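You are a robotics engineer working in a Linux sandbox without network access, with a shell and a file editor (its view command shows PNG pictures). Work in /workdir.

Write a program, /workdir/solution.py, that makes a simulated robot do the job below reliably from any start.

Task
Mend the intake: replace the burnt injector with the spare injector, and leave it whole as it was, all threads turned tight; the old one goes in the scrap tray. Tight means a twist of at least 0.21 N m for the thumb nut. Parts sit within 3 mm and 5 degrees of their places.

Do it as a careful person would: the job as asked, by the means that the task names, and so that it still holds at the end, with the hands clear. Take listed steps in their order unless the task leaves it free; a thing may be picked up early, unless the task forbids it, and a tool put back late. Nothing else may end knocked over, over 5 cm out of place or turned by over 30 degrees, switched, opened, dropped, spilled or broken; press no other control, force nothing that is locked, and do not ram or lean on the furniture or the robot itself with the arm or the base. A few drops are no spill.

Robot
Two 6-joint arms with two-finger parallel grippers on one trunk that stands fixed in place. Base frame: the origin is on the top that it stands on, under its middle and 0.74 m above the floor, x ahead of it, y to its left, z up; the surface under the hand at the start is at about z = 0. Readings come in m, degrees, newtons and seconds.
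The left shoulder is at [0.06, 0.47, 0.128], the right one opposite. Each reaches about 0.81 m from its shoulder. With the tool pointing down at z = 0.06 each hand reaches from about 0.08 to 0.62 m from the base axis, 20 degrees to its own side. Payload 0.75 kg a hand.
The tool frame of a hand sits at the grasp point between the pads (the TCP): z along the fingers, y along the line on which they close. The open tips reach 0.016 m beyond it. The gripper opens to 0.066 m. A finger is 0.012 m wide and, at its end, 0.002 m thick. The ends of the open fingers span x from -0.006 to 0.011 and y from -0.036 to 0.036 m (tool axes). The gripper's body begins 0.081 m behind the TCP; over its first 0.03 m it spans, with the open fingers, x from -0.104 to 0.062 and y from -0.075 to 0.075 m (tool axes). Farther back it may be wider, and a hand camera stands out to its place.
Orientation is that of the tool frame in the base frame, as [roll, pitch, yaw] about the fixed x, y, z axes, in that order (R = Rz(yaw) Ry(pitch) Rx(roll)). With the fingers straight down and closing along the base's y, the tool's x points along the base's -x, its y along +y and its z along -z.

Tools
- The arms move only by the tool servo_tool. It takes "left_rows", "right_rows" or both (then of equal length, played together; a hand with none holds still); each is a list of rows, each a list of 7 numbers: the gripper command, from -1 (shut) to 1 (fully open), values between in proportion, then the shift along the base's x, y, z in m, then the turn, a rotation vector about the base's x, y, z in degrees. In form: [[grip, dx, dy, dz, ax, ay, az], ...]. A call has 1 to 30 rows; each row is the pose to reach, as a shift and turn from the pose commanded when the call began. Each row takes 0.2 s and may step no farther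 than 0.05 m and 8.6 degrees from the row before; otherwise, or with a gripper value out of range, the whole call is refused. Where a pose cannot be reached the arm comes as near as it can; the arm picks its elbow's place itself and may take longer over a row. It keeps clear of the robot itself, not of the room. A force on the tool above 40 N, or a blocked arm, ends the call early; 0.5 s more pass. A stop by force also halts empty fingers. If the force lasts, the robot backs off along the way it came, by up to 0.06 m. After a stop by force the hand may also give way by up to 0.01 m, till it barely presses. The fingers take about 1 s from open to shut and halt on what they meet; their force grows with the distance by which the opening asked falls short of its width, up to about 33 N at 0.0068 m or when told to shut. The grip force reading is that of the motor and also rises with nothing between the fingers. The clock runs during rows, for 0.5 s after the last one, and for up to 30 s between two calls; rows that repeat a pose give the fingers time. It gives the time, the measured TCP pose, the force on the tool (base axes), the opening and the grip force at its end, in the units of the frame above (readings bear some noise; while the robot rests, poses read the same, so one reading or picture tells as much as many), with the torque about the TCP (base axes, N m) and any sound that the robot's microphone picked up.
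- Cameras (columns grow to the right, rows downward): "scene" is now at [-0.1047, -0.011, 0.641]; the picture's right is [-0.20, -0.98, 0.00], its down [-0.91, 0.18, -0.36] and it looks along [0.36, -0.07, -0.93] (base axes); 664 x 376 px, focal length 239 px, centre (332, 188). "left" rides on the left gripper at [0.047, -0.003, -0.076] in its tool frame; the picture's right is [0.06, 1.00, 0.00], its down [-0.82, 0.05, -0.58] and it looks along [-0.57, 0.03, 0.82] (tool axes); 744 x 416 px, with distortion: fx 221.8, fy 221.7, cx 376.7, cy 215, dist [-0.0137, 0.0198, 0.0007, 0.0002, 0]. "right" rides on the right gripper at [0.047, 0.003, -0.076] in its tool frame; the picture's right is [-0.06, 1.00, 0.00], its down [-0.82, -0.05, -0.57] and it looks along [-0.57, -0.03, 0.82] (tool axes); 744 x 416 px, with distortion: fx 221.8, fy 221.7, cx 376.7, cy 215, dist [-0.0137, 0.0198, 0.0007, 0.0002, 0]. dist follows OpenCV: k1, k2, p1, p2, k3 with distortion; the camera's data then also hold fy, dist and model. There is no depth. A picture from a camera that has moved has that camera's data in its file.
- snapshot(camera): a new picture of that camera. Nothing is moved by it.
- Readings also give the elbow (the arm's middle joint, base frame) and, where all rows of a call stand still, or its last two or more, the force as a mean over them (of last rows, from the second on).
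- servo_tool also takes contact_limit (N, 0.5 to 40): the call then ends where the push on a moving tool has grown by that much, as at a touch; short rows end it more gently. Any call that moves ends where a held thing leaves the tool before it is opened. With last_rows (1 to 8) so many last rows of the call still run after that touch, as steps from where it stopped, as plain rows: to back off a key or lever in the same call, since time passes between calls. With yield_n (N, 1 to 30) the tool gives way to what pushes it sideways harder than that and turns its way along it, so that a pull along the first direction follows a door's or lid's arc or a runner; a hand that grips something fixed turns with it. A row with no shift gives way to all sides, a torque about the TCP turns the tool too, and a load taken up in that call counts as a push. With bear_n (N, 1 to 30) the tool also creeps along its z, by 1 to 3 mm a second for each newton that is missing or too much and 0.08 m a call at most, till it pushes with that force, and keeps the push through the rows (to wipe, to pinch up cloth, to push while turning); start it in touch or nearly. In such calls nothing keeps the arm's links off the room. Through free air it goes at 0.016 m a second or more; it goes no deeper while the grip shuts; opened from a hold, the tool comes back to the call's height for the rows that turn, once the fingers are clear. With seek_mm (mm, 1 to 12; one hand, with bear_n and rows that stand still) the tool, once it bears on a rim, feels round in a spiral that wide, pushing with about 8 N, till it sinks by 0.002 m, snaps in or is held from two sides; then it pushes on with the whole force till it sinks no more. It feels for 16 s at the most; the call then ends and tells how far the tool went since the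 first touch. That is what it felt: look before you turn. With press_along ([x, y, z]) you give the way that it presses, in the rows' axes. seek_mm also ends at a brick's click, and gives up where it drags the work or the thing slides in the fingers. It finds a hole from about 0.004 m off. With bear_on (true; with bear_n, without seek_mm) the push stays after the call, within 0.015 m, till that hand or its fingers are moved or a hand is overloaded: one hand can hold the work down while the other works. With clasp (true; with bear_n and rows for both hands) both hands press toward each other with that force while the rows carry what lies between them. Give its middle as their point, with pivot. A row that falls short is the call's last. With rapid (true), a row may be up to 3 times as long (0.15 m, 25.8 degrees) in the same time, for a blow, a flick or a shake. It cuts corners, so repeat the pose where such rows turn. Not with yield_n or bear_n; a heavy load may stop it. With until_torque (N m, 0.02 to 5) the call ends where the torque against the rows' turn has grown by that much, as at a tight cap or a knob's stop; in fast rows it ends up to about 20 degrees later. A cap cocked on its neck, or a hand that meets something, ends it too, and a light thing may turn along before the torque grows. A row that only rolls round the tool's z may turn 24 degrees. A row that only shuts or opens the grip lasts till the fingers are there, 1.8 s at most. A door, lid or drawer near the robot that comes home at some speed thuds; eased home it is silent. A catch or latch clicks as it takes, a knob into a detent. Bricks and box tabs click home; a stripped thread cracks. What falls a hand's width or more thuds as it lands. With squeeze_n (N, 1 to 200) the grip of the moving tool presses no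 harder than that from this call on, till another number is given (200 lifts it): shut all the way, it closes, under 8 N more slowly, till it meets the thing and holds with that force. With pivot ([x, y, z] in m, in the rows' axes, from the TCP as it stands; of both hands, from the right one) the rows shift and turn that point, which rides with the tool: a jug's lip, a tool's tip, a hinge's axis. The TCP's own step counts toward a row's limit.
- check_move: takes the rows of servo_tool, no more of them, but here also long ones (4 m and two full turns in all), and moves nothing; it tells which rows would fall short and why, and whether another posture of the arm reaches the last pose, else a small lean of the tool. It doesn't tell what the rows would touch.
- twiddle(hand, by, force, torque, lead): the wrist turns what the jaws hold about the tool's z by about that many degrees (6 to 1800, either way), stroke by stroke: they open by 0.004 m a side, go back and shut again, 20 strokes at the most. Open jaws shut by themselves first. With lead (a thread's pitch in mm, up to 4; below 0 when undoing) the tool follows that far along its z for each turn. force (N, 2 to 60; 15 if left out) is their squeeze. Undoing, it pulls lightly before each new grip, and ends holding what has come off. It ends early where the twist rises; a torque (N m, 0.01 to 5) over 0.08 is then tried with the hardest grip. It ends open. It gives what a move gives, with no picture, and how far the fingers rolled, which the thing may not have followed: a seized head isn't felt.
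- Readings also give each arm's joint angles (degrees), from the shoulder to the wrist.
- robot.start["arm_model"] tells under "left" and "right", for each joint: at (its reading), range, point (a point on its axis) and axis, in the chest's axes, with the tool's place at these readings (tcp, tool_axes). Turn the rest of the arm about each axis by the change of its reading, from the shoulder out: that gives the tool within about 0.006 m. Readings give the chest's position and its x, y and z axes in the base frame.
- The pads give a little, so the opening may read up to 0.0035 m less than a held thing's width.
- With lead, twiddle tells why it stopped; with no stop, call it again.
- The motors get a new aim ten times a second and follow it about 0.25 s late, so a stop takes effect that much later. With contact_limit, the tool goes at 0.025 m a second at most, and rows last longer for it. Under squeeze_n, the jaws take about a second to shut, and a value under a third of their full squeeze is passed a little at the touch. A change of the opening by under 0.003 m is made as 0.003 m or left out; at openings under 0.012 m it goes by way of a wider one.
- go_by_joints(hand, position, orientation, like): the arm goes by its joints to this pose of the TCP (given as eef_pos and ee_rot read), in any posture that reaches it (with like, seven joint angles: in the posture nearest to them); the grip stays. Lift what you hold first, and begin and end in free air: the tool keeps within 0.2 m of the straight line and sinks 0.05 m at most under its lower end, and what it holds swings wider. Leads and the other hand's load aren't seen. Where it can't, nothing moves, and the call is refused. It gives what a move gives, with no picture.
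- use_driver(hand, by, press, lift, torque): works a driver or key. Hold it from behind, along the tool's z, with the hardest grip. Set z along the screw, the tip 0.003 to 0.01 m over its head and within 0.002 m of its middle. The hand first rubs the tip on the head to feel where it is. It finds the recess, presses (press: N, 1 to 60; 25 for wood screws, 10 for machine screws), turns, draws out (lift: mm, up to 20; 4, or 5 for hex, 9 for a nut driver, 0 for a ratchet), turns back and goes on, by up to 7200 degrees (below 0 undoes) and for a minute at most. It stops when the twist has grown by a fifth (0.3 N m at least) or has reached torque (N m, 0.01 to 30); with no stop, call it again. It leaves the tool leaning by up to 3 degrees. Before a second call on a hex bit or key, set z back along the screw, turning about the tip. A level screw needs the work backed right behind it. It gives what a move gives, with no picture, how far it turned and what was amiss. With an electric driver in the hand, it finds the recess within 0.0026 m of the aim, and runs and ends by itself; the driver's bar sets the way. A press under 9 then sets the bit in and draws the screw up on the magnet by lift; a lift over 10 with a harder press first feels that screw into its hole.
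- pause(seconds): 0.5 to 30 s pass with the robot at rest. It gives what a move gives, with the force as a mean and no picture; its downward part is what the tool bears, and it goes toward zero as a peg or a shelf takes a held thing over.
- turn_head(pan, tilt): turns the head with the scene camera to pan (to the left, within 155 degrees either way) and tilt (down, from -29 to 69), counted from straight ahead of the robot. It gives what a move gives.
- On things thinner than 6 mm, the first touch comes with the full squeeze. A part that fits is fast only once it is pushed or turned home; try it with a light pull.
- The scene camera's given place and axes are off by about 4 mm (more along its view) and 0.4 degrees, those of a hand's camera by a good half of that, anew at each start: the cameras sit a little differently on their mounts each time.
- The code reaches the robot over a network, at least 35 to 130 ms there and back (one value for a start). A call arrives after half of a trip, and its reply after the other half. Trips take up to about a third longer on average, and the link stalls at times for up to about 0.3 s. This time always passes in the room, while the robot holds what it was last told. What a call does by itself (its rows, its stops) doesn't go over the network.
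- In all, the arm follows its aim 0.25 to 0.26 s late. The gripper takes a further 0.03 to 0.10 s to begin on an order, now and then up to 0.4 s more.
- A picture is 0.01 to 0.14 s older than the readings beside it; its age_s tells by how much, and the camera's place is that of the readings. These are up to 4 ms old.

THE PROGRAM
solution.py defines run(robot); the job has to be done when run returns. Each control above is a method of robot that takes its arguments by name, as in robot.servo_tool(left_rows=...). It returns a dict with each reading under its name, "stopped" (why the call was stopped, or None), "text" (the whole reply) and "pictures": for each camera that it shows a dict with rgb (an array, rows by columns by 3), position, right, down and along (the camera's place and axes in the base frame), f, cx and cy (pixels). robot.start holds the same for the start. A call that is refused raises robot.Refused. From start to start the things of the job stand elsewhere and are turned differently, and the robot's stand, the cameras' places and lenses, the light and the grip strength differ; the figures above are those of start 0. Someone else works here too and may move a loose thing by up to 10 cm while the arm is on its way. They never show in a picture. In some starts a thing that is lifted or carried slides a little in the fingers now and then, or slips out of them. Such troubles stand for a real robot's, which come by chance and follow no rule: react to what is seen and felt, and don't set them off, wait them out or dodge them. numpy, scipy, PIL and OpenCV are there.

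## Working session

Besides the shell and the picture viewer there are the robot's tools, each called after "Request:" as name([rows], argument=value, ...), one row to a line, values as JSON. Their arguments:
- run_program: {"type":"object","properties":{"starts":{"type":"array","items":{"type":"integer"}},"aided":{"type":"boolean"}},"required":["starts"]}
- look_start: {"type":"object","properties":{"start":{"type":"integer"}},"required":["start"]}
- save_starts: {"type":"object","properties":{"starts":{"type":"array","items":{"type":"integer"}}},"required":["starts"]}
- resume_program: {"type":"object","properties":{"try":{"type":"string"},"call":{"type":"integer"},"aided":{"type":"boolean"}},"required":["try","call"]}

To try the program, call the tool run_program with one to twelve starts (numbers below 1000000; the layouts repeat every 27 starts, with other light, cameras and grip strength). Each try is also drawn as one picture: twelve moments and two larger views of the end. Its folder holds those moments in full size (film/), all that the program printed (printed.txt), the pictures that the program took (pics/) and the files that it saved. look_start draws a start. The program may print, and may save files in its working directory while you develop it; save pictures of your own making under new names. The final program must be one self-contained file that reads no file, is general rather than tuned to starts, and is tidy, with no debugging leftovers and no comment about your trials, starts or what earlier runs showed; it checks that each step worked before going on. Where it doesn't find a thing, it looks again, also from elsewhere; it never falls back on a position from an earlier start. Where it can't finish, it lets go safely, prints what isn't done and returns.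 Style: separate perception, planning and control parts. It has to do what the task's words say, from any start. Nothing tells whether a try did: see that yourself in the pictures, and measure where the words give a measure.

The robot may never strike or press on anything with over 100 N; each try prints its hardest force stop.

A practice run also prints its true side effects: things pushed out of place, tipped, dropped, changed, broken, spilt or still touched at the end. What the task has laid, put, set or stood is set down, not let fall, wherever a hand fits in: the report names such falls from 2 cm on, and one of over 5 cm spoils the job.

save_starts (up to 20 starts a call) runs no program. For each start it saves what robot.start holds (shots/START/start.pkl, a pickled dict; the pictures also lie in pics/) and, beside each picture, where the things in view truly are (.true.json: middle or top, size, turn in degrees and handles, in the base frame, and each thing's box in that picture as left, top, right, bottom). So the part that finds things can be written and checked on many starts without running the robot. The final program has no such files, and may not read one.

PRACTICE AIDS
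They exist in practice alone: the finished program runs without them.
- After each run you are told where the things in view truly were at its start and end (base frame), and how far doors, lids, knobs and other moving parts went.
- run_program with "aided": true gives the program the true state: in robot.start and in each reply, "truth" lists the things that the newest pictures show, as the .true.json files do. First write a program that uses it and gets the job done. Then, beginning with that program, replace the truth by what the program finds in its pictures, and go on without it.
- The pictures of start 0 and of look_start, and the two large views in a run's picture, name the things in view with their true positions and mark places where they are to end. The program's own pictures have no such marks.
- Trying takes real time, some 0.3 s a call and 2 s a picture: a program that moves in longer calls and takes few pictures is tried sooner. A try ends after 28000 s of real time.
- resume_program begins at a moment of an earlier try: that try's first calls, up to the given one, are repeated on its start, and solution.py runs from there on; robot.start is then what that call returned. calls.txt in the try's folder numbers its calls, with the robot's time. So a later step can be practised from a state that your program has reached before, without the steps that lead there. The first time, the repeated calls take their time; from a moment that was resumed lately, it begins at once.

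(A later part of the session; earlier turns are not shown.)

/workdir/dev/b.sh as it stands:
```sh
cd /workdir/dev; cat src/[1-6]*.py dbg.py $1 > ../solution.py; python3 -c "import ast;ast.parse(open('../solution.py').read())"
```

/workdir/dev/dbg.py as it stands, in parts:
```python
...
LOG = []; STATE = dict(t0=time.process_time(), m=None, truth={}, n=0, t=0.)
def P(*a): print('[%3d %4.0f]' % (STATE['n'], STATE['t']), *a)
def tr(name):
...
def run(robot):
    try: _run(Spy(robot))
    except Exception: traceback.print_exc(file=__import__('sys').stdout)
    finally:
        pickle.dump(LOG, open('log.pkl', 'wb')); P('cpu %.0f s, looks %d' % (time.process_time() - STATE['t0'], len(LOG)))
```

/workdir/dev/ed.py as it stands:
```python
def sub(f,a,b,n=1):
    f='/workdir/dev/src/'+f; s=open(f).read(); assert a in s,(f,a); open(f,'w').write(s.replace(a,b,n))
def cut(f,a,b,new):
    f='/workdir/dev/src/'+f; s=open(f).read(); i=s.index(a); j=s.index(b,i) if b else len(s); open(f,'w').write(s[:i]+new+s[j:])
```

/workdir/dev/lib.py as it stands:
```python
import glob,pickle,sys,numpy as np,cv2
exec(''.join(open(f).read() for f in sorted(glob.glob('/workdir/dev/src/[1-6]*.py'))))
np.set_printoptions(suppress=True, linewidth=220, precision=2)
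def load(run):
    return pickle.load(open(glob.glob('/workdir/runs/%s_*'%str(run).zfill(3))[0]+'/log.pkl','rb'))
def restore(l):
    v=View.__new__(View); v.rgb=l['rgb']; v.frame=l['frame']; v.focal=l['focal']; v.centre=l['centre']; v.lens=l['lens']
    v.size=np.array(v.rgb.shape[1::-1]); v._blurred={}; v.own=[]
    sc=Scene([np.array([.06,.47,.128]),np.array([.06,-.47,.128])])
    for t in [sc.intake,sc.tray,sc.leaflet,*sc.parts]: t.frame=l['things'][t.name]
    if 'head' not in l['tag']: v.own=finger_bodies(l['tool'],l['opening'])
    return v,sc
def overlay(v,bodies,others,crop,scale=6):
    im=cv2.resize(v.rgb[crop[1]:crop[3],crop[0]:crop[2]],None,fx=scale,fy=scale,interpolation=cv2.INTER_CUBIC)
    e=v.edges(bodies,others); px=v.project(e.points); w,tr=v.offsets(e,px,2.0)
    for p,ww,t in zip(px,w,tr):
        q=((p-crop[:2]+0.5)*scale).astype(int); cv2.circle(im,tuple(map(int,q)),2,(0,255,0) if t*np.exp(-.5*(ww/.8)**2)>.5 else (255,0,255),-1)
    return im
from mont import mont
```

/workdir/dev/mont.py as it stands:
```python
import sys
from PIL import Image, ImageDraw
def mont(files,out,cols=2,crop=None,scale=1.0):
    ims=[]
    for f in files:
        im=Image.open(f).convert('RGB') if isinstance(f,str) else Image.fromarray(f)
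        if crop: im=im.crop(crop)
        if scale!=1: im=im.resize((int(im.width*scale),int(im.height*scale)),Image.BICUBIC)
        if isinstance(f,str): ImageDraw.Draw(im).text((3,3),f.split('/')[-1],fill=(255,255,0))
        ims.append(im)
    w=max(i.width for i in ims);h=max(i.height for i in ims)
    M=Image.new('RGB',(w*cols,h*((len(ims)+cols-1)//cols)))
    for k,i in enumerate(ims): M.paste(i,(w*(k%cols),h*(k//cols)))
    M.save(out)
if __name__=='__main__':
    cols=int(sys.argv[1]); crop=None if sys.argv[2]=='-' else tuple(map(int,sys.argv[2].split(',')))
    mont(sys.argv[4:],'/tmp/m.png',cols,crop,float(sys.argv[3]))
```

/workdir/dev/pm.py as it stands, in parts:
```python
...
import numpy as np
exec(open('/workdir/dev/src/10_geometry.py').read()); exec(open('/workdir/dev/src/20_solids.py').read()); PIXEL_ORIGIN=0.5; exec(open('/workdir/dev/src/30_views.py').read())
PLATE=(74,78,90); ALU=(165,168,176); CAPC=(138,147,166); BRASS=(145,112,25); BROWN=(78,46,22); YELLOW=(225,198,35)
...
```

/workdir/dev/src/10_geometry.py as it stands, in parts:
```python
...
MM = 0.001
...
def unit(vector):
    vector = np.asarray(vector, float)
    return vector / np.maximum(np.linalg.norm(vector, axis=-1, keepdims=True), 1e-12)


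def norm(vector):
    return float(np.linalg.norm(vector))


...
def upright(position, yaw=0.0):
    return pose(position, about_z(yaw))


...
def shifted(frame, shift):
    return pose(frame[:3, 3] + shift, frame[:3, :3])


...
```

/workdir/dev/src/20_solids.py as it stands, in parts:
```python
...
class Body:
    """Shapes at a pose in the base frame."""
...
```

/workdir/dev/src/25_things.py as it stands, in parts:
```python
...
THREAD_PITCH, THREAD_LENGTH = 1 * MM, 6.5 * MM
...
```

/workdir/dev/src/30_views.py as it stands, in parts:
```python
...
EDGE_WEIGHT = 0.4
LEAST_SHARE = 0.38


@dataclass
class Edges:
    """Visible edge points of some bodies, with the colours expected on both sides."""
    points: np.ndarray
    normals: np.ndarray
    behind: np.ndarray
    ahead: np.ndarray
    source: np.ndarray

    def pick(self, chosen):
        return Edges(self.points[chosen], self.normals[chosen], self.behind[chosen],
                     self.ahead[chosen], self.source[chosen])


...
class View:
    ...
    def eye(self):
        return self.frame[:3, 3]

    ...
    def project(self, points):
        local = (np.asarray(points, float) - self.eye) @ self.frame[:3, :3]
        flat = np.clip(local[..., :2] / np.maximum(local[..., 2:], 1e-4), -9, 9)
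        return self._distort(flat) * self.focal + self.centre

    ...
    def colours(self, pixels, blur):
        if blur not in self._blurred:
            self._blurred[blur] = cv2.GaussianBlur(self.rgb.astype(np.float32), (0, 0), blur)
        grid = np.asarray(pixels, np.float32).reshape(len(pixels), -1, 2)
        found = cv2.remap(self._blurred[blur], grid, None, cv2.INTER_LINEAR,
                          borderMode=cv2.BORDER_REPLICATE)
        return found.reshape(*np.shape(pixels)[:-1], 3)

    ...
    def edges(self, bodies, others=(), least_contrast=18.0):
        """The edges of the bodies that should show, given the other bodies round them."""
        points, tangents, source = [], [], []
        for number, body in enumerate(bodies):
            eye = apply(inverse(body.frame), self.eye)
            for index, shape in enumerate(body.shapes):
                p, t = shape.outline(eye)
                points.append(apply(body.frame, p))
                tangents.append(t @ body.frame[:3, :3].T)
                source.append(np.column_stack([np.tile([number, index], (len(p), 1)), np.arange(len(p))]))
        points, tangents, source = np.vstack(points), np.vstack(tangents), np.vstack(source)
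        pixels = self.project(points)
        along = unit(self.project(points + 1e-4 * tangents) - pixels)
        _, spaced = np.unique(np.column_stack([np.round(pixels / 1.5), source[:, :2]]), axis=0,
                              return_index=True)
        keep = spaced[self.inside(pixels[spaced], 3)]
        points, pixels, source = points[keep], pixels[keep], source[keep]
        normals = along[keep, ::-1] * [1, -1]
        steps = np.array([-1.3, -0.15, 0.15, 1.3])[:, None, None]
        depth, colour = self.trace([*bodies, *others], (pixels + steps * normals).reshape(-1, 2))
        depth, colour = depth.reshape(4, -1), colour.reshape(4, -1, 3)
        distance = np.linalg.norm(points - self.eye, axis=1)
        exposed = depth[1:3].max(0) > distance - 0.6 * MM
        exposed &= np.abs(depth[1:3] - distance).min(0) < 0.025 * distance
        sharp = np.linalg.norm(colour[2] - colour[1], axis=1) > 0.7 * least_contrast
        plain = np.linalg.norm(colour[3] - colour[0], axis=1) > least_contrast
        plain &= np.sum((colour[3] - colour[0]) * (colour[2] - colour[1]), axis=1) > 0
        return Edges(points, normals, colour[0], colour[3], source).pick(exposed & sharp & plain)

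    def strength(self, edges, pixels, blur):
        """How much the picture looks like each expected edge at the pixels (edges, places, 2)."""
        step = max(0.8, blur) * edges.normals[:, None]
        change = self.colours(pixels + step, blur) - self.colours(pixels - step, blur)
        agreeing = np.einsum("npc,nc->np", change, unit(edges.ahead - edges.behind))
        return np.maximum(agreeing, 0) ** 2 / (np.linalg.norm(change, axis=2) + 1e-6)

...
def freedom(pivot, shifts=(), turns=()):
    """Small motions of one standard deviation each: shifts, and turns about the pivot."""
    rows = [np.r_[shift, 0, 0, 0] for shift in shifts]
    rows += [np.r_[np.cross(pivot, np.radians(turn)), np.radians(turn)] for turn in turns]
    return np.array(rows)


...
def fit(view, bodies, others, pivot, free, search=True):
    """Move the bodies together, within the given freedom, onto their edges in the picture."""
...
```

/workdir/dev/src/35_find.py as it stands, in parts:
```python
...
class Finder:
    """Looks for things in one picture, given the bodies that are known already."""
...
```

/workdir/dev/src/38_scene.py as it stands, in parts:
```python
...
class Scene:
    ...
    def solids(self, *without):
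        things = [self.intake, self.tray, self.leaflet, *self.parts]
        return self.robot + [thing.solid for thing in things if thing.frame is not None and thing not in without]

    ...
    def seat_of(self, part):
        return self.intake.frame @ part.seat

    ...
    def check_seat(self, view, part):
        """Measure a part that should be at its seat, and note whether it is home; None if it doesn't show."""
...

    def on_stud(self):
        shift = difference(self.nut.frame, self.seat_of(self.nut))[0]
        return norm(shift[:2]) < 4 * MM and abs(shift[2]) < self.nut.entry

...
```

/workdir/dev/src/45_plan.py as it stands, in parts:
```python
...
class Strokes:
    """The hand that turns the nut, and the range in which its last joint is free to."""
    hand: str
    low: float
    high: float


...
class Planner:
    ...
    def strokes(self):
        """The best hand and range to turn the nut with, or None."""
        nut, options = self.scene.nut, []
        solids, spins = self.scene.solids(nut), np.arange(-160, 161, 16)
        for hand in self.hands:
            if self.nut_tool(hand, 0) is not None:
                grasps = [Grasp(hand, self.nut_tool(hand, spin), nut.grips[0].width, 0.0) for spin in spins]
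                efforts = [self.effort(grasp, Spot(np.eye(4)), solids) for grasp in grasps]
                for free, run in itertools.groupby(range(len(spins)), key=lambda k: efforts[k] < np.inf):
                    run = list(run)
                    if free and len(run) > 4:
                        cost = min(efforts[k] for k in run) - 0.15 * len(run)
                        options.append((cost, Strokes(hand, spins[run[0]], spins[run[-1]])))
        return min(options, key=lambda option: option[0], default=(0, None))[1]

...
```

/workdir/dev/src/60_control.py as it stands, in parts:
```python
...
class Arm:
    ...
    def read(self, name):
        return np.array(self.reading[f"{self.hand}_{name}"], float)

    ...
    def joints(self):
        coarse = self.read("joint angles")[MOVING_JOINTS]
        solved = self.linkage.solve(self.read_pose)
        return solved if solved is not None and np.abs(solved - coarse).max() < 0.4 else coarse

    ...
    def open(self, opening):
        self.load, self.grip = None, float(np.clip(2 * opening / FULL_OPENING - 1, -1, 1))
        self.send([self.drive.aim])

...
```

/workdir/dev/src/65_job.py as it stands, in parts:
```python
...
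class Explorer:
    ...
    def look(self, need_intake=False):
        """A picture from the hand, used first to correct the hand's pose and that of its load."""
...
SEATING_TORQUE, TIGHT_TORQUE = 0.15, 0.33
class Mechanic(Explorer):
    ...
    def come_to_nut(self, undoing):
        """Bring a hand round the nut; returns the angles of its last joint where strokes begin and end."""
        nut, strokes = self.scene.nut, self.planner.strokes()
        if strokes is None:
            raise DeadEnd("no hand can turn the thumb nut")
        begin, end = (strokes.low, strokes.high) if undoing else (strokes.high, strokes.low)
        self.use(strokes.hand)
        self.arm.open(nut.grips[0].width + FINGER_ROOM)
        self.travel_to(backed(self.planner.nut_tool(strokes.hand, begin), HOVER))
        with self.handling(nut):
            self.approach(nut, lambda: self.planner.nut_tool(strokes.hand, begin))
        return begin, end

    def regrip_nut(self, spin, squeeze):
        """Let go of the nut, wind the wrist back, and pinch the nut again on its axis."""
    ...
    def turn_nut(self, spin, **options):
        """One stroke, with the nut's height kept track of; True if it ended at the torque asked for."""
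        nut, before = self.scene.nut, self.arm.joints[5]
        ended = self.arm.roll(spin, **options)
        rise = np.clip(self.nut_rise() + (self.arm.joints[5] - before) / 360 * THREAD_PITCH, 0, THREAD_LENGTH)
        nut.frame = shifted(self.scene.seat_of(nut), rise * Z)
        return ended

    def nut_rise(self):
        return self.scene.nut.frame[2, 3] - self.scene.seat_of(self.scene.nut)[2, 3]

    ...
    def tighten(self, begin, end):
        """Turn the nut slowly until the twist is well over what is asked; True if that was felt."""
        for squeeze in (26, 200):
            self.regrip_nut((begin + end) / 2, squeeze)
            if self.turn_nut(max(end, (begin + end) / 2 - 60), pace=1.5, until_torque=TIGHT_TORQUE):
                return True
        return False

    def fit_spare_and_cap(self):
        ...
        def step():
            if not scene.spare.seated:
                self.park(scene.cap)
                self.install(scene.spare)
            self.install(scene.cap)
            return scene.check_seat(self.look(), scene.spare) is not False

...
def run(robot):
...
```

```bash
cd /workdir/dev; python3 - <<'EOF'
from ed import *
sub('38_scene.py','''    def on_stud(self):''','''    def check_twist(self, view, part):
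        """Note whether a seated part that is mostly hidden has been turned, going by its colours."""
        finder, seat = Finder(view, self.solids(part) + view.own), self.seat_of(part)
        evidence = {angle: finder.evidence(Body(part.shapes, seat @ upright((0, 0, 0), angle)))[0]
                    for angle in range(-45, 46)}
        best = max(evidence, key=evidence.get)
        if abs(best) > 4 and evidence[best] > evidence[0] + 40:
            part.frame, part.seated = seat @ upright((0, 0, 0), best), False
        return part.seated

    def on_stud(self):''')
sub('65_job.py',"return scene.check_seat(self.look(), scene.spare) is not False","return scene.check_twist(self.look(), scene.spare)")
EOF
sh b.sh
cat > rep.py <<'EOF'
import sys,glob,re
for r in sys.argv[1:]:
    d=glob.glob('/workdir/runs/%s_*'%r.zfill(3))[0]; print('==',d.split('/')[-1])
    for l in open(d+'/printed.txt'):
        if re.search(r'Setback|Stopped|could not|Traceback|Error|File |cpu |mended|TEXT',l) or ('STOP' in l and 'torque grew' not in l) or ('TRANSFER' in l and ('lean 0' not in l or 'stop None' not in l)): print('  ',l.rstrip()[:190])
EOF
```

```text
(no output)
```

Request:
run_program(starts=[1,2,3,5], aided=true)

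```text
start 1: the program ran to its end; ended at 477 s after 320 calls; force stops 0; side effects: none; picture: runs/021_start1/film.png
truly, at the start (base frame, m): spare injector middle [0.192, 0.141, 0.034], turned 30.0 degrees; fuel cap middle [0.12, 0.045, 0.133], turned -90.0 degrees; thumb nut middle [0.12, 0.014, 0.143], turned -90.0 degrees; burnt injector middle [0.113, 0.05, 0.1], turned -90.0 degrees; intake scrap top [0.219, -0.203, 0.004], turned -96.0 degrees; injector change leaflet middle [0.383, 0.138, 0.133], turned -75.0 degrees; scrap tray middle [0.219, -0.203, 0.023], turned -96.0 degrees
truly, at the end (base frame, m): spare injector middle [0.113, 0.05, 0.1], turned -90.0 degrees; fuel cap middle [0.12, 0.045, 0.133], turned -89.0 degrees; thumb nut middle [0.12, 0.014, 0.143], turned 83.0 degrees; burnt injector middle [0.219, -0.209, 0.038], turned -5.0 degrees; intake scrap top [0.219, -0.203, 0.004], turned -96.0 degrees
  361]   look#49 0.68/705 True [-0.1 -0.1 -0.1] [-0.1  0.   0. ]
[248  361]   track thumb nut True [121.4  14.  134.2] y180.0 t0.0 0.89/74 TRUE [120.  14. 149.] y91.0 t0
[251  363]   look#50 0.65/640 True [0.1 0.1 0.5] [-0.1 -0.  -0. ]
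[251  363]   track thumb nut True [121.4  14.  134.2] y180.0 t0.1 0.81/77 TRUE [120.  14. 149.] y91.0 t0
[252  366]   shut True 26.5 19.4 [121.5  14.4 167.3]
[255  371]   turn False j7 -159 rise 5.2 F [0.6 0.7 3.7] Tz 0.08 TRUE [120.  14. 149.] y132.0 t0
[257  373]   free False
[261  378]   look#51 0.64/642 True [ 0.   0.1 -0.4] [ 0.   0.  -0.5]
[264  381]   shut True 26.9 19.5 [121.3  13.1 168.8]
[266  387]   turn False j7 -159 rise 4.3 F [-1.3  3.4 -0.1] Tz 0.1 TRUE [120.  14. 148.] y172.0 t0
[270  392]   look#52 0.61/636 True [-0.2 -0.1 -0.1] [-0.1  0.  -0.4]
[273  396]   shut True 26.9 19.2 [121.4  14.5 167.1]
[275  400]   turn False j7 -160 rise 3.4 F [ 0.4  2.  -2.2] Tz 0.08 TRUE [120.  14. 147.] y-146.0 t0
[279  406]   look#53 0.66/659 True [-0.1 -0.  -0.1] [-0.1  0.  -0. ]
[281  408]   shut True 26.5 19.3 [121.8  14.7 164.7]
[283  413]   turn False j7 -159 rise 2.5 F [-0.7  1.3  2.5] Tz 0.08 TRUE [120.  14. 146.] y-106.0 t0
[287  419]   look#54 0.63/638 True [ 0.1  0.  -0.1] [ 0.  -0.  -0.1]
[289  422]   shut True 26.9 18.1 [121.5  13.8 164.2]
[291  426]   turn False j7 -159 rise 1.6 F [ 0.6 -4.5 -0.1] Tz 0.07 TRUE [120.  14. 145.] y-66.0 t0
[295  432]   look#55 0.63/672 True [-0.2 -0.1 -0. ] [-0.   0.  -0.2]
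[297  434]   shut True 26.9 19.6 [121.6  14.6 164.3]
[299  439]   turn False j7 -159 rise 0.7 F [-0.2  1.2  3.2] Tz 0.09 TRUE [120.  14. 144.] y-25.0 t0
[303  444]   look#56 0.63/632 True [ 0.  -0.6  0.1] [-0.1  0.1  0.2]
[305  447]   shut True 26.5 19.6 [121.6  13.9 163.2]
[307  451]   STOP stopped in row 6 (left hand): the torque grew by the amount asked; the commanded pose is n
[307  451]   turn True j7 -101 rise 0.0 F [0.4 2.5 0.8] Tz -0.11 TRUE [120.  14. 144.] y98.0 t0
[311  454]   look#57 0.57/550 True [-0.1  1.4  0.7] [ 0.2  0.2 -0.9]
[314  457]   shut True 26.9 24.5 [121.5  14.2 162.9]
[315  467]   STOP stopped in row 22 (left hand): the torque grew by the amount asked; the commanded pose is 
[315  467]   turn True j7 -31 rise 0.0 F [0.3 0.  1.1] Tz -0.1 TRUE [120.  14. 143.] y83.0 t0
[318  470]   look#58 0.63/549 True [ 0.4 -0.1 -0.2] [0.1 0.1 0.4]
[318  470]   track thumb nut True [121.4  14.2 128.3] y-0.1 t0.0 0.69/72 TRUE [120.  14. 143.] y83.0 t0
The intake is mended.
[320  477] cpu 72 s, looks 59

start 2: the program ran to its end; ended at 329 s after 190 calls; force stops 1, the hardest at 51 N; side effects: none; picture: runs/021_start2/film.png
truly, at the start (base frame, m): spare injector middle [0.061, 0.229, 0.034], turned -28.0 degrees; fuel cap middle [0.12, -0.055, 0.133], turned -90.0 degrees; thumb nut middle [0.12, -0.086, 0.143], turned -90.0 degrees; burnt injector middle [0.113, -0.05, 0.1], turned -90.0 degrees; intake scrap top [0.024, -0.244, 0.004], turned -51.0 degrees; injector change leaflet middle [0.385, -0.115, 0.133], turned -96.0 degrees; scrap tray middle [0.024, -0.244, 0.023], turned -51.0 degrees
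truly, at the end (base frame, m): spare injector middle [0.061, 0.229, 0.034], turned -28.0 degrees; fuel cap middle [0.12, -0.055, 0.133], turned -90.0 degrees; thumb nut middle [0.12, -0.086, 0.143], turned -114.0 degrees; burnt injector middle [0.113, -0.05, 0.1], turned -90.0 degrees; intake scrap top [0.024, -0.244, 0.004], turned -51.0 degrees
.9 t0.0 0.84/61 0.83/62 0.84/61 0.83/62 0.07/61 0.84/61 TRUE [120. -86. 143.] y-112.0 t0
[150  262] STROKES Strokes(hand='right', low=np.int64(-160), high=np.int64(160))
[155  275]   look#36 0.63/494 True [0.2 0.5 0. ] [-0.  -0.3 -0.1]
[155  275]   track thumb nut True [115.9 -80.1 128.4] y59.9 t0.0 0.81/74 TRUE [120. -86. 143.] y-112.0 t0
[157  277]   look#37 0.63/492 True [ 0.1 -0.1  0. ] [ 0.  -0.1  0.1]
[157  277]   track thumb nut True [116.  -80.3 128.5] y59.9 t0.0 0.80/71 TRUE [120. -86. 143.] y-112.0 t0
[159  279]   look#38 0.55/474 True [ 0.2 -0.3  0.3] [ 0.1 -0.  -0.1]
[159  279]   track thumb nut True [116.  -80.3 128.6] y59.9 t0.0 0.63/79 TRUE [120. -86. 143.] y-112.0 t0
[165  285]   shut True 26.6 33.1 [116.1 -80.3 162.1]
[167  289]   STOP stopped in row 6 (right hand): the held thing left the tool; the commanded pose is now the
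Setback while trying to undo the thumb nut: stopped in row 6 (right hand): the held thing left the tool; the commanded pose is now the measured one.
[170  292]   look#39 0.57/686 True [-0.7  0.3 -0.7] [0.  0.2 0.1]
[170  292]   track thumb nut True [115.5 -80.  128.2] y-177.9 t0.0 0.82/78 TRUE [120. -86. 143.] y-113.0 t0
[170  292]   find#39 thumb nut True [115.5 -80.  128.2] y-177.9 t0.0 0.81/78 0.79/77 0.82/78 0.78/76 0.12/56 0.82/78 TRUE [120. -86. 143.] y-113.0 t0
[170  292] STROKES Strokes(hand='right', low=np.int64(-160), high=np.int64(160))
[175  306]   look#40 0.65/483 True [0.3 0.3 0.1] [ 0.  -0.2 -0. ]
[175  306]   track thumb nut True [115.9 -80.2 128.5] y-177.9 t0.0 0.78/72 TRUE [120. -86. 143.] y-113.0 t0
[178  309]   look#41 0.62/492 True [ 0.  -0.1 -0. ] [ 0.1 -0.1  0. ]
[178  309]   track thumb nut True [116.  -80.3 128.4] y-177.9 t0.0 0.78/73 TRUE [120. -86. 143.] y-113.0 t0
[180  311]   look#42 0.58/454 True [ 0.3 -0.   0.2] [ 0.1 -0.1 -0.1]
[180  311]   track thumb nut True [116.  -80.4 128.5] y-177.9 t0.1 0.62/76 TRUE [120. -86. 143.] y-113.0 t0
[184  315]   shut True 26.6 32.7 [115.8 -81.3 161.1]
[186  320]   STOP stopped in row 6 (right hand): the held thing left the tool; the commanded pose is now the
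Setback while trying to undo the thumb nut: stopped in row 6 (right hand): the held thing left the tool; the commanded pose is now the measured one.
Stopped: could not undo the thumb nut. Not done: undo the thumb nut; set the thumb nut aside; take the fuel cap off; put the burnt injector in the tray; fit the spare injector and the fuel cap; turn the thumb nut on tight.
[190  329] cpu 66 s, looks 43

start 3: the program ran to its end; ended at 528 s after 376 calls; force stops 0; side effects: none; picture: runs/021_start3/film.png
truly, at the start (base frame, m): spare injector middle [0.534, -0.063, 0.034], turned 57.0 degrees; fuel cap middle [0.38, 0.055, 0.133], turned 90.0 degrees; thumb nut middle [0.38, 0.086, 0.143], turned 90.0 degrees; burnt injector middle [0.387, 0.05, 0.1], turned 90.0 degrees; intake scrap top [0.392, 0.319, 0.004], turned 98.0 degrees; scrap tray middle [0.392, 0.319, 0.023], turned 98.0 degrees; injector change leaflet middle [0.177, -0.042, 0.133], turned 90.0 degrees
truly, at the end (base frame, m): spare injector middle [0.387, 0.05, 0.1], turned 90.0 degrees; fuel cap middle [0.38, 0.055, 0.133], turned 91.0 degrees; thumb nut middle [0.38, 0.086, 0.143], turned 67.0 degrees; burnt injector middle [0.392, 0.324, 0.038], turned -172.0 degrees; intake scrap top [0.392, 0.319, 0.004], turned 98.0 degrees; scrap tray middle [0.392, 0.319, 0.023], turned 98.0 degrees
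0.59/631 True [ 0.  -0.   0.3] [-0.1 -0.1 -0.1]
[302  415]   track thumb nut True [388.4  86.3 134.2] y30.0 t0.1 0.71/78 TRUE [380.  86. 149.] y80.0 t0
[304  417]   look#64 0.54/597 True [ 0.1 -0.2  0.4] [-0.1 -0.1 -0.1]
[304  417]   track thumb nut True [388.5  86.3 134.2] y30.0 t0.1 0.67/78 TRUE [380.  86. 149.] y80.0 t0
[305  419]   shut True 26.9 19.0 [387.8  87.8 168.7]
[308  424]   turn False j7 -159 rise 5.3 F [ 6.4 -9.4  3.7] Tz 0.06 TRUE [380.  86. 149.] y120.0 t0
[310  425]   free False
[314  431]   look#65 0.53/592 True [ 0.  -0.3  0.2] [-0.1 -0.1  0. ]
[317  434]   shut True 26.9 18.5 [388.7  85.8 167. ]
[319  439]   turn False j7 -160 rise 4.5 F [-0.6  1.3  0.9] Tz 0.1 TRUE [380.  86. 148.] y161.0 t0
[323  444]   look#66 0.54/645 True [-0.1 -0.1  0. ] [-0.  -0.   0.1]
[325  447]   shut True 26.6 19.1 [388.3  86.  166.2]
[327  452]   turn False j7 -159 rise 3.6 F [ 2.6 -5.5 -0.1] Tz 0.07 TRUE [380.  86. 147.] y-159.0 t0
[331  458]   look#67 0.53/589 True [ 0.1 -0.2  0.1] [-0.1 -0.   0. ]
[334  461]   shut True 26.9 19.3 [388.7  85.6 164.8]
[336  466]   turn False j7 -160 rise 2.7 F [0.5 0.9 1.5] Tz 0.1 TRUE [380.  86. 146.] y-119.0 t0
[340  471]   look#68 0.53/628 True [ 0.1 -0.1 -0.1] [-0.  -0.1 -0.1]
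[343  474]   shut True 26.9 18.9 [388.7  85.7 164.9]
[345  479]   turn False j7 -159 rise 1.8 F [ 1.2 -2.8  3.2] Tz 0.08 TRUE [380.  86. 145.] y-78.0 t0
[349  484]   look#69 0.53/606 True [-0.1  0.   0.2] [-0.1 -0.1 -0. ]
[352  487]   shut True 26.6 19.2 [388.3  85.9 164. ]
[354  492]   turn False j7 -159 rise 0.9 F [-4.2  7.1 -0.2] Tz 0.09 TRUE [380.  86. 144.] y-39.0 t0
[358  498]   look#70 0.54/615 True [ 0.  -0.2  0.3] [-0.1 -0.1  0. ]
[361  501]   shut True 26.9 19.2 [387.9  86.8 163.8]
[363  506]   STOP stopped in row 7 (left hand): the torque grew by the amount asked; the commanded pose is n
[363  506]   turn True j7 -117 rise 0.1 F [1.8 0.9 0. ] Tz -0.3 TRUE [380.  86. 143.] y69.0 t0
[367  510]   look#71 0.45/493 0.45/494 True [-0.3  0.1 -0.1] [-0.   0.4  0.1]
[370  514]   shut True 26.9 26.0 [388.2  86.5 160.4]
[371  519]   STOP stopped in row 16 (left hand): the torque grew by the amount asked; the commanded pose is 
[371  519]   turn True j7 -22 rise 0.1 F [-1.3  1.8  0.2] Tz -0.15 TRUE [380.  86. 143.] y67.0 t0
[374  522]   look#72 0.60/679 True [-0.8  0.1 -0.1] [ 0.2 -0.1 -0. ]
[374  522]   track thumb nut True [388.3  86.1 127.4] y-180.0 t0.0 0.68/73 TRUE [380.  86. 143.] y67.0 t0
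The intake is mended.
[376  528] cpu 80 s, looks 73

start 5: the program ran to its end; ended at 326 s after 185 calls; force stops 4, the hardest at 59 N; side effects: none; picture: runs/021_start5/film.png
truly, at the start (base frame, m): spare injector middle [0.346, -0.319, 0.034], turned 99.0 degrees; fuel cap middle [0.38, -0.145, 0.133], turned 90.0 degrees; thumb nut middle [0.38, -0.114, 0.143], turned 90.0 degrees; burnt injector middle [0.387, -0.15, 0.1], turned 90.0 degrees; intake scrap top [0.404, 0.162, 0.004], turned 101.0 degrees; injector change leaflet middle [0.194, -0.148, 0.133], turned 87.0 degrees
truly, at the end (base frame, m): spare injector middle [0.346, -0.319, 0.034], turned 99.0 degrees; fuel cap middle [0.38, -0.145, 0.133], turned 90.0 degrees; thumb nut middle [0.38, -0.114, 0.143], turned 55.0 degrees; burnt injector middle [0.387, -0.15, 0.1], turned 90.0 degrees; intake scrap top [0.404, 0.162, 0.004], turned 101.0 degrees; injector change leaflet middle [0.194, -0.148, 0.133], turned 87.0 degrees
160))
[159  286]   look#36 0.67/756 True [ 0.3  0.2 -0.4] [ 0.  -0.2  0.1]
[159  286]   track thumb nut True [ 381.4 -119.   127.7] y-148.3 t0.1 0.67/71 TRUE [ 380. -114.  143.] y56.0 t0
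[162  289]   look#37 0.64/753 True [ 0.1 -0.1 -0. ] [ 0.1 -0.1 -0.1]
[162  289]   track thumb nut True [ 381.3 -119.3  127.1] y-148.3 t0.1 0.76/74 TRUE [ 380. -114.  143.] y56.0 t0
[164  291]   look#38 0.56/661 True [ 0.4 -0.5  0.2] [ 0.  -0.  -0.1]
[164  291]   track thumb nut True [ 381.1 -119.6  126.9] y-148.2 t0.1 0.73/70 TRUE [ 380. -114.  143.] y56.0 t0
[166  294]   shut True 26.7 32.6 [ 381.9 -119.1  158.8]
[167  296]   STOP stopped in row 7 (right hand): the force on the tool passed its limit at 41 N (the reading
Setback while trying to undo the thumb nut: stopped in row 7 (right hand): the force on the tool passed its limit at 41 N (the readings are from after the stop); the commanded pose is now the measured one.
[170  299]   look#39 0.57/454 True [-0.4 -0.6  0.2] [-0.3  0.2 -0.1]
[170  299]   track thumb nut True [ 381.6 -119.3  128.8] y-177.0 t0.0 0.72/73 TRUE [ 380. -114.  143.] y55.0 t0
[170  299]   find#39 thumb nut True [ 381.6 -119.3  128.8] y-177.0 t0.0 0.71/73 0.71/74 0.71/73 0.71/74 0.17/69 0.72/73 TRUE [ 380. -114.  143.] y55.0 t0
[170  299] STROKES Strokes(hand='right', low=np.int64(-160), high=np.int64(160))
[174  308]   look#40 0.65/766 True [ 0.4  0.4 -0.4] [ 0.1 -0.2  0. ]
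[174  308]   track thumb nut True [ 381.8 -119.   128.4] y-177.0 t0.0 0.70/71 TRUE [ 380. -114.  143.] y55.0 t0
[176  310]   look#41 0.62/746 True [-0.   0.1 -0.1] [ 0.  -0.1  0.1]
[176  310]   track thumb nut True [ 381.8 -119.2  127.9] y-177.0 t0.1 0.76/74 TRUE [ 380. -114.  143.] y55.0 t0
[178  312]   look#42 0.57/673 True [ 0.3 -0.4  0.2] [ 0. -0. -0.]
[178  312]   track thumb nut True [ 381.4 -119.4  127.1] y-177.0 t0.2 0.75/70 TRUE [ 380. -114.  143.] y55.0 t0
[180  315]   shut True 26.7 33.0 [ 381.  -119.3  160. ]
[181  317]   STOP stopped in row 8 (right hand): the force on the tool passed its limit at 51 N (the reading
Setback while trying to undo the thumb nut: stopped in row 8 (right hand): the force on the tool passed its limit at 51 N (the readings are from after the stop); the commanded pose is now the measured one.
Stopped: could not undo the thumb nut. Not done: undo the thumb nut; set the thumb nut aside; take the fuel cap off; put the burnt injector in the tray; fit the spare injector and the fuel cap; turn the thumb nut on tight.
[185  326] cpu 70 s, looks 43
```

```bash
cd /workdir/dev; python3 - <<'EOF'
from ed import *
sub('45_plan.py','''    """The hand that turns the nut, and the range in which its last joint is free to."""
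    hand: str
    low: float
    high: float
''','''    """The hand that turns the nut, and how far its last joint is free to turn either way."""
    hand: str
    tight_end: float
    loose_end: float
''')
sub('45_plan.py','''                        options.append((cost, Strokes(hand, spins[run[0]], spins[run[-1]])))''',
'''                        ends = sorted(spins[[run[0], run[-1]]], key=lambda spin: -self.hands[hand].linkage.side * spin)
                        options.append((cost, Strokes(hand, *ends)))''')
sub('65_job.py',"begin, end = (strokes.low, strokes.high) if undoing else (strokes.high, strokes.low)","begin, end = (strokes.tight_end, strokes.loose_end) if undoing else (strokes.loose_end, strokes.tight_end)")
sub('65_job.py',"""        rise = np.clip(self.nut_rise() + (self.arm.joints[5] - before) / 360 * THREAD_PITCH, 0, THREAD_LENGTH)
""","""        undone = self.arm.linkage.side * (before - self.arm.joints[5]) / 360
        rise = np.clip(self.nut_rise() + undone * THREAD_PITCH, 0, THREAD_LENGTH)
""")
sub('65_job.py',"""        for squeeze in (26, 200):
            self.regrip_nut((begin + end) / 2, squeeze)
            if self.turn_nut(max(end, (begin + end) / 2 - 60), pace=1.5, until_torque=TIGHT_TORQUE):
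""","""        middle = (begin + end) / 2
        for squeeze in (26, 200):
            self.regrip_nut(middle, squeeze)
            if self.turn_nut(middle + np.clip(end - middle, -60, 60), pace=1.5, until_torque=TIGHT_TORQUE):
""")
s=open('dbg.py').read()
s=s.replace("def P(*a): print('[%3d %4.0f]' % (STATE['n'], STATE['t']), *a)","""import builtins
_F = []
def _f():
    if not _F: _F.append(open('dbg.txt', 'w'))
    return _F[0]
def P(*a): builtins.print('[%3d %4.0f]' % (STATE['n'], STATE['t']), *a, file=_f(), flush=True)
def print(*a): builtins.print('[%d]' % STATE['n'], str(a[0])[:110]); P(*a)""")
s=s.replace("except Exception: traceback.print_exc(file=__import__('sys').stdout)","except Exception: builtins.print(traceback.format_exc()[-700:]); P(traceback.format_exc())")
open('dbg.py','w').write(s)
s=open('rep.py').read().replace("printed.txt","dbg.txt"); open('rep.py','w').write(s)
EOF
python3 - <<'EOF'
import pickle
s=pickle.load(open('/workdir/shots/0/start.pkl','rb'))
for h in ('left','right'): print(h,s['arm_model'][h]['axis'][0],s['arm_model'][h]['axis'][6])
EOF
sh b.sh; for r in 021_start1 021_start3; do grep -E "Setback|TRANSFER|STOP|press|SPOT" ../runs/$r/printed.txt | cut -c1-150; done
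```

```text
left [0.0, 0.0, -1.0] [0.0145, -0.0157, 0.9998]
right [0.0, 0.0, 1.0] [-0.0172, -0.0017, -0.9999]
[ 73  126] SPOT [121.5 240.1   4.1] y-90.1 t0.0 0.016
[ 85  142]   press True from [ 0.4 -0.5 20. ] to [-0.3 -0.5  0.3] F [-1.9  4.5 19.1]
[ 89  145] TRANSFER fuel cap ('left', 'lean 0', 'yaw -90', 0.022, np.float64(0.0)) stop None 0.3s
[ 98  159] SPOT [260.   0.   0.] y-90.0 t0.0 0.0
[106  170]   press True from [-0.7 -0.1  4.5] to [-0.2 -1.1  0.7] F [ 0.6 -0.7 10.1]
[110  174] TRANSFER burnt injector ('right', 'lean 0', 'yaw -0', 0.0196, np.float64(2.1)) stop None 1.5s
[129  210] SPOT [ 220.4 -204.3    4. ] y83.8 t0.0 0.0
[136  220]   press True from [-0.3 -0.5  4. ] to [0.5 1.5 2.6] F [-1.1 -2.4 15. ]
[144  234] TRANSFER spare injector ('left', 'lean 0', 'yaw -60', 0.0196, np.float64(1.0)) stop None 0.9s
[153  249] SPOT [121.3  50.1  66.1] y-0.1 t0.0 0.022
[171  268]   press True from [-0.6  0.7 27.2] to [ 0.1 -0.1 -0. ] F [-0.1  1.6 13.3]
[175  272] TRANSFER fuel cap ('left', 'lean 0', 'yaw 179', 0.022, np.float64(0.3)) stop None 0.1s
[186  287] SPOT [121.3  50.1 121.1] y-0.1 t0.0 0.018000000000000002
[199  301]   press True from [-0.7  0.2 22.4] to [0.6 2.1 5.7] F [-0.1  3.1 11.9]
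[211  311]   press True from [ 0.1 -0.2 22.4] to [-0.1 -0.1  1.9] F [ 0.3 -6.2  2.9]
[216  315] TRANSFER thumb nut ('left', 'lean 0', 'yaw -120', 0.028, np.float64(0.2)) stop None 1.3s
[226  331] SPOT [121.3  14.1 134.6] y179.9 t0.0 0.0055
[238  344]   press True from [-0.4  0.2  8.3] to [-0.3  0.2 -0.7] F [-1.1 -2.1 14.7]
[307  451]   STOP stopped in row 6 (left hand): the torque grew by the amount asked; the commanded pose is n
[315  467]   STOP stopped in row 22 (left hand): the torque grew by the amount asked; the commanded pose is 
[ 76  126] SPOT [260. 280.   0.] y0.0 t0.0 0.0
[ 86  138]   press True from [-0.   0.8  5.2] to [-0.2 -0.5 -1.3] F [-5.2  4.4 23.1]
[ 90  142] TRANSFER fuel cap ('left', 'lean 0', 'yaw -90', 0.022, np.float64(1.2)) stop None 0.2s
Setback while trying to set the fuel cap aside: the fuel cap isn't where it was.
[102  158] TRANSFER fuel cap ('left', 'lean 0', 'yaw -90', 0.022, np.float64(1.3)) stop None 0.2s
Setback while trying to set the fuel cap aside: the fuel cap isn't where it was.
[112  174] TRANSFER fuel cap ('left', 'lean 0', 'yaw -90', 0.022, np.float64(1.3)) stop None 0.2s
[123  192] SPOT [340. 480.   0.] y0.0 t0.0 0.0
[134  206]   press True from [0.5 0.1 6.2] to [-0.6 -0.1  1. ] F [-3.4 -1.2 18.7]
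[138  210] TRANSFER burnt injector ('left', 'lean 0', 'yaw -180', 0.0196, np.float64(1.7)) stop None 0.9s
[152  234] SPOT [398.8 318.7   4. ] y-81.5 t0.0 0.0
[161  247]   press True from [ 0.3 -0.   4.2] to [ 0.6 -2.1  1.1] F [-1.6 -1.6 16. ]
[171  265] TRANSFER spare injector ('right', 'lean 30', 'yaw 28', 0.0116, np.float64(6.2)) stop None 2.2s
[187  287] SPOT [388.6  50.3  66. ] y-180.0 t0.0 0.022
[204  303]   press True from [ 0.6 -0.5 26.8] to [1.  0.5 0.3] F [0.6 1.5 7.6]
[208  307] TRANSFER fuel cap ('left', 'lean 0', 'yaw 90', 0.022, np.float64(0.6)) stop None 0.1s
Setback while trying to fit the fuel cap: the fuel cap isn't where it was.
[219  325] TRANSFER fuel cap ('left', 'lean 0', 'yaw 90', 0.022, np.float64(0.1)) stop None 0.1s
[228  337] SPOT [388.6  50.3 121. ] y-180.0 t0.0 0.018000000000000002
[239  351]   press True from [ 1.4  0.2 23. ] to [ 0.7  0.2 17.2] F [ 8.4 -9.1  5.3]
[248  359]   press True from [-0.7  0.4 22.7] to [0.3 0.  4.8] F [ 2.8 -4.   0.4]
[253  363]   press True from [ 0.5  0.4 22.5] to [ 1.   0.1 19.6] F [ 9.1 -9.6  3.4]
[266  374]   press True from [-0.3 -0.3 24.4] to [ 0.7 -0.1  0.6] F [ 5.9 -7.1  2.6]
[271  377] TRANSFER thumb nut ('left', 'lean 0', 'yaw 30', 0.028, np.float64(0.1)) stop None 0.8s
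[283  395] SPOT [388.6  86.3 134.5] y30.0 t0.0 0.0055
[293  406]   press True from [-0.5  0.2  7.4] to [ 0.2 -0.1  3.3] F [ 4.3 -4.9  7.3]
[363  506]   STOP stopped in row 7 (left hand): the torque grew by the amount asked; the commanded pose is n
[371  519]   STOP stopped in row 16 (left hand): the torque grew by the amount asked; the commanded pose is 
```

```bash
cd /workdir/dev; grep -B3 "Setback" ../runs/021_start3/printed.txt | cut -c1-150; cat > t2.py <<'EOF'
from lib import *
import sys
run,name,idx=sys.argv[1],sys.argv[2],eval(sys.argv[3]); R=float(sys.argv[4]) if len(sys.argv)>4 else .045
L=pickle.load(open('/workdir/runs/%s/log.pkl'%run,'rb')); ims=[]
for i in idx:
    v,sc=restore(L[i]); l=L[i]; th=getattr(sc,name)
    f=th.frame if th.frame is not None else l['tool']@l['load']
    b=Body(th.shapes,f); others=sc.solids(th)+v.own
    c=v.project(b.middle); r=min(int(R*222/norm(v.eye-b.middle)),int(c[1]),150)
    crop=np.array([c[0]-r,c[1]-r,c[0]+r,c[1]+r]).astype(int)
    ims.append(cv2.resize(overlay(v,[b],others,crop,max(2,500//(2*r))),(500,500)))
mont(ims,'/tmp/m.png',3)
EOF
```

```text
[ 97  152]   track fuel cap True [388.6  50.8 121.7] y179.8 t0.2 0.58/128 0.59/131 TRUE [380.  55. 133.] y90.0 t0
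[ 99  154]   look#16 0.55/641 True [-0.1 -0.3  0.1] [ 0.1 -0.   0. ]
[ 99  154]   track fuel cap False [388.6  50.3 121. ] y179.8 t0.0 0.34/124 0.39/149 TRUE [380.  55. 133.] y90.0 t0
Setback while trying to set the fuel cap aside: the fuel cap isn't where it was.
--
[107  168]   track fuel cap True [388.5  51.  122.3] y179.7 t0.3 0.54/129 0.54/135 TRUE [380.  55. 133.] y90.0 t0
[109  170]   look#20 0.65/509 True [-0.1 -0.1  0.1] [ 0.2 -0.   0.1]
[109  170]   track fuel cap False [388.5  51.  122.3] y179.7 t0.3 0.38/134 0.38/135 TRUE [380.  55. 133.] y90.0 t0
Setback while trying to set the fuel cap aside: the fuel cap isn't where it was.
--
[214  320]   track fuel cap True [339.  480.5  -0.1] y-0.5 t0.2 0.59/147 0.59/154 TRUE [330. 475.  12.] y-90.0 t0
[216  322]   look#44 0.00/0 False [0. 0. 0.] [0. 0. 0.]
[216  322]   track fuel cap False [339.  480.5  -0.1] y-0.5 t0.2 0.36/152 0.36/190 TRUE [330. 475.  12.] y-90.0 t0
Setback while trying to fit the fuel cap: the fuel cap isn't where it was.
```

```bash
cd /workdir/dev; python3 t2.py 021_start3 cap '[15,16,20,42,43,44]' .05
```

```text
(no output)
```

View /tmp/m.png

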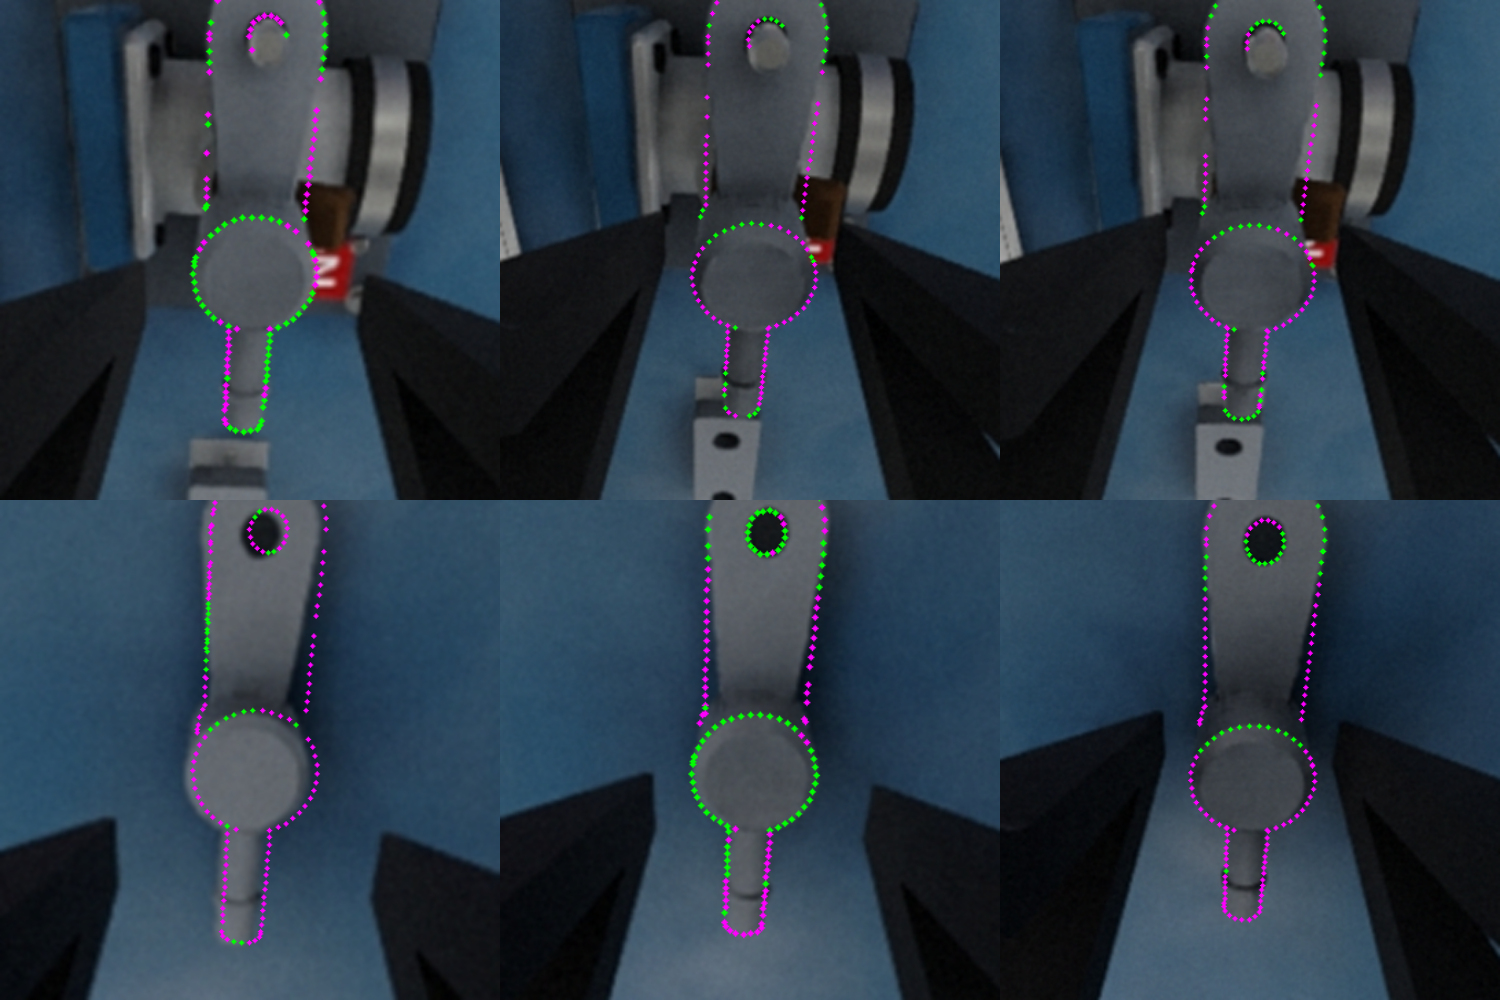

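```bash
cd /workdir/dev; cp -r src src_old3; python3 - <<'EOF'
from ed import *
sub('30_views.py','''    """Visible edge points of some bodies, with the colours expected on both sides."""
    points: np.ndarray
    normals: np.ndarray
    behind: np.ndarray
    ahead: np.ndarray
    source: np.ndarray

    def pick(self, chosen):
        return Edges(self.points[chosen], self.normals[chosen], self.behind[chosen],
                     self.ahead[chosen], self.source[chosen])
''','''    """Visible edge points, with the change of colour expected across each, in light and in shadow."""
    points: np.ndarray
    normals: np.ndarray
    changes: np.ndarray

    def pick(self, chosen):
        return Edges(self.points[chosen], self.normals[chosen], self.changes[chosen])
''')
sub('30_views.py','''                source.append(np.column_stack([np.tile([number, index], (len(p), 1)), np.arange(len(p))]))''','''                source.append(np.tile([number, index], (len(p), 1)))''')
sub('30_views.py','''        _, spaced = np.unique(np.column_stack([np.round(pixels / 1.5), source[:, :2]]), axis=0,
                              return_index=True)''','''        _, spaced = np.unique(np.column_stack([np.round(pixels / 1.5), source]), axis=0, return_index=True)''')
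sub('30_views.py',"        points, pixels, source = points[keep], pixels[keep], source[keep]\n        normals = along[keep, ::-1] * [1, -1]","        points, pixels, normals = points[keep], pixels[keep], along[keep, ::-1] * [1, -1]")
sub('30_views.py','''        return Edges(points, normals, colour[0], colour[3], source).pick(exposed & sharp & plain)''',
'''        shaded = colour * np.where((depth < distance + 6 * MM) & (distance < SHADOW_RANGE), SHADOW, 1.0)[..., None]
        changes = unit(np.stack([colour[3] - colour[0], shaded[3] - shaded[0]], axis=1))
        return Edges(points, normals, changes).pick(exposed & sharp & plain)''')
sub('30_views.py','''        agreeing = np.einsum("npc,nc->np", change, unit(edges.ahead - edges.behind))''','''        agreeing = (change @ edges.changes.transpose(0, 2, 1)).max(2)''')
sub('30_views.py',"LEAST_SHARE = 0.38\n","LEAST_SHARE = 0.38\nSHADOW, SHADOW_RANGE = 0.5, 0.14\n")
EOF
cat > ds.py <<'EOF'
from lib import *
import re,os
def dataset(runs):
    D=[]
    for run in runs:
        d='/workdir/runs/'+run; L=pickle.load(open(d+'/log.pkl','rb'))
        txt=open(d+('/dbg.txt' if os.path.exists(d+'/dbg.txt') else '/printed.txt')).read().split('\n'); i=None
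        for l in txt:
            m=re.search(r'look#(\d+)',l)
            if m: i=int(m.group(1)); continue
            m=re.search(r'(track (thumb nut|fuel cap|spare injector|burnt injector)|inhand) (True|False) (?:\[(.*?)\] y(\S+) t(\S+))?',l)
            if not m or i is None: continue
            e=L[i]
            if m.group(1)=='inhand':
                name=[n for n,f in e['things'].items() if f is None and n not in('leaflet',)]
                if len(name)!=1: continue
                D.append(dict(run=run,i=i,e=e,name=name[0],frame=e['tool']@e['load'],held=True))
            else:
                D.append(dict(run=run,i=i,e=e,name=m.group(2),frame=upright(np.array(list(map(float,m.group(4).split())))*MM,float(m.group(5))),held=False,tilt=float(m.group(6))))
    return D
def prep(d):
    v,sc=restore(d['e']); th=next(p for p in sc.parts if p.name==d['name']); return v,sc,th,sc.solids(th)+v.own
EOF
cat > t3.py <<'EOF'
from ds import *
import lib
D=[d for d in dataset(['020_start0','021_start1','021_start3']) if d.get('tilt',0)<1.5]
D=[d for d in D if d['run']!='020_start0' or d['i']<60]
for name in ('fuel cap','spare injector','burnt injector','thumb nut'):
    for sh in (1.0,0.5):
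        lib.SHADOW=sh; S=[];F=[]
        for d in D:
            if d['name']!=name: continue
            v,sc,th,oth=prep(d); b=Body(th.shapes,d['frame'])
            fr=freedom(b.middle,1*MM*np.eye(3),[.5*X,.5*Y,3*Z]); S.append(fit(v,[b],oth,b.middle,fr,search=False).share)
            b=Body(th.shapes,shifted(d['frame'],np.array([0.02,0.025,0]))); fr=freedom(b.middle,3*MM*np.eye(3),12*np.eye(3)); F.append(fit(v,[b],oth,b.middle,fr).share)
        print(name,sh,len(S),'mean %.3f'%np.mean(S),np.sort(S)[:6],'false',np.sort(F)[-5:])
EOF
OMP_NUM_THREADS=1 python3 t3.py
```

```text
fuel cap 1.0 65 mean 0.573 [0.01 0.33 0.34 0.36 0.36 0.37] false [0.26 0.29 0.3  0.3  0.3 ]
fuel cap 0.5 65 mean 0.629 [0.04 0.45 0.49 0.52 0.53 0.53] false [0.29 0.3  0.31 0.31 0.34]
spare injector 1.0 24 mean 0.597 [0.38 0.44 0.45 0.47 0.47 0.47] false [0.43 0.64 0.71 0.71 0.78]
spare injector 0.5 24 mean 0.621 [0.43 0.47 0.48 0.5  0.51 0.54] false [0.43 0.67 0.68 0.71 0.91]
burnt injector 1.0 18 mean 0.651 [0.54 0.55 0.55 0.56 0.58 0.58] false [0.22 0.26 0.26 0.32 0.57]
burnt injector 0.5 18 mean 0.660 [0.56 0.56 0.56 0.57 0.58 0.59] false [0.23 0.24 0.31 0.39 0.56]
thumb nut 1.0 38 mean 0.710 [0.51 0.56 0.57 0.57 0.6  0.61] false [0.18 0.2  0.25 0.25 0.33]
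thumb nut 0.5 38 mean 0.747 [0.58 0.61 0.64 0.64 0.65 0.66] false [0.26 0.26 0.29 0.3  0.6 ]
```

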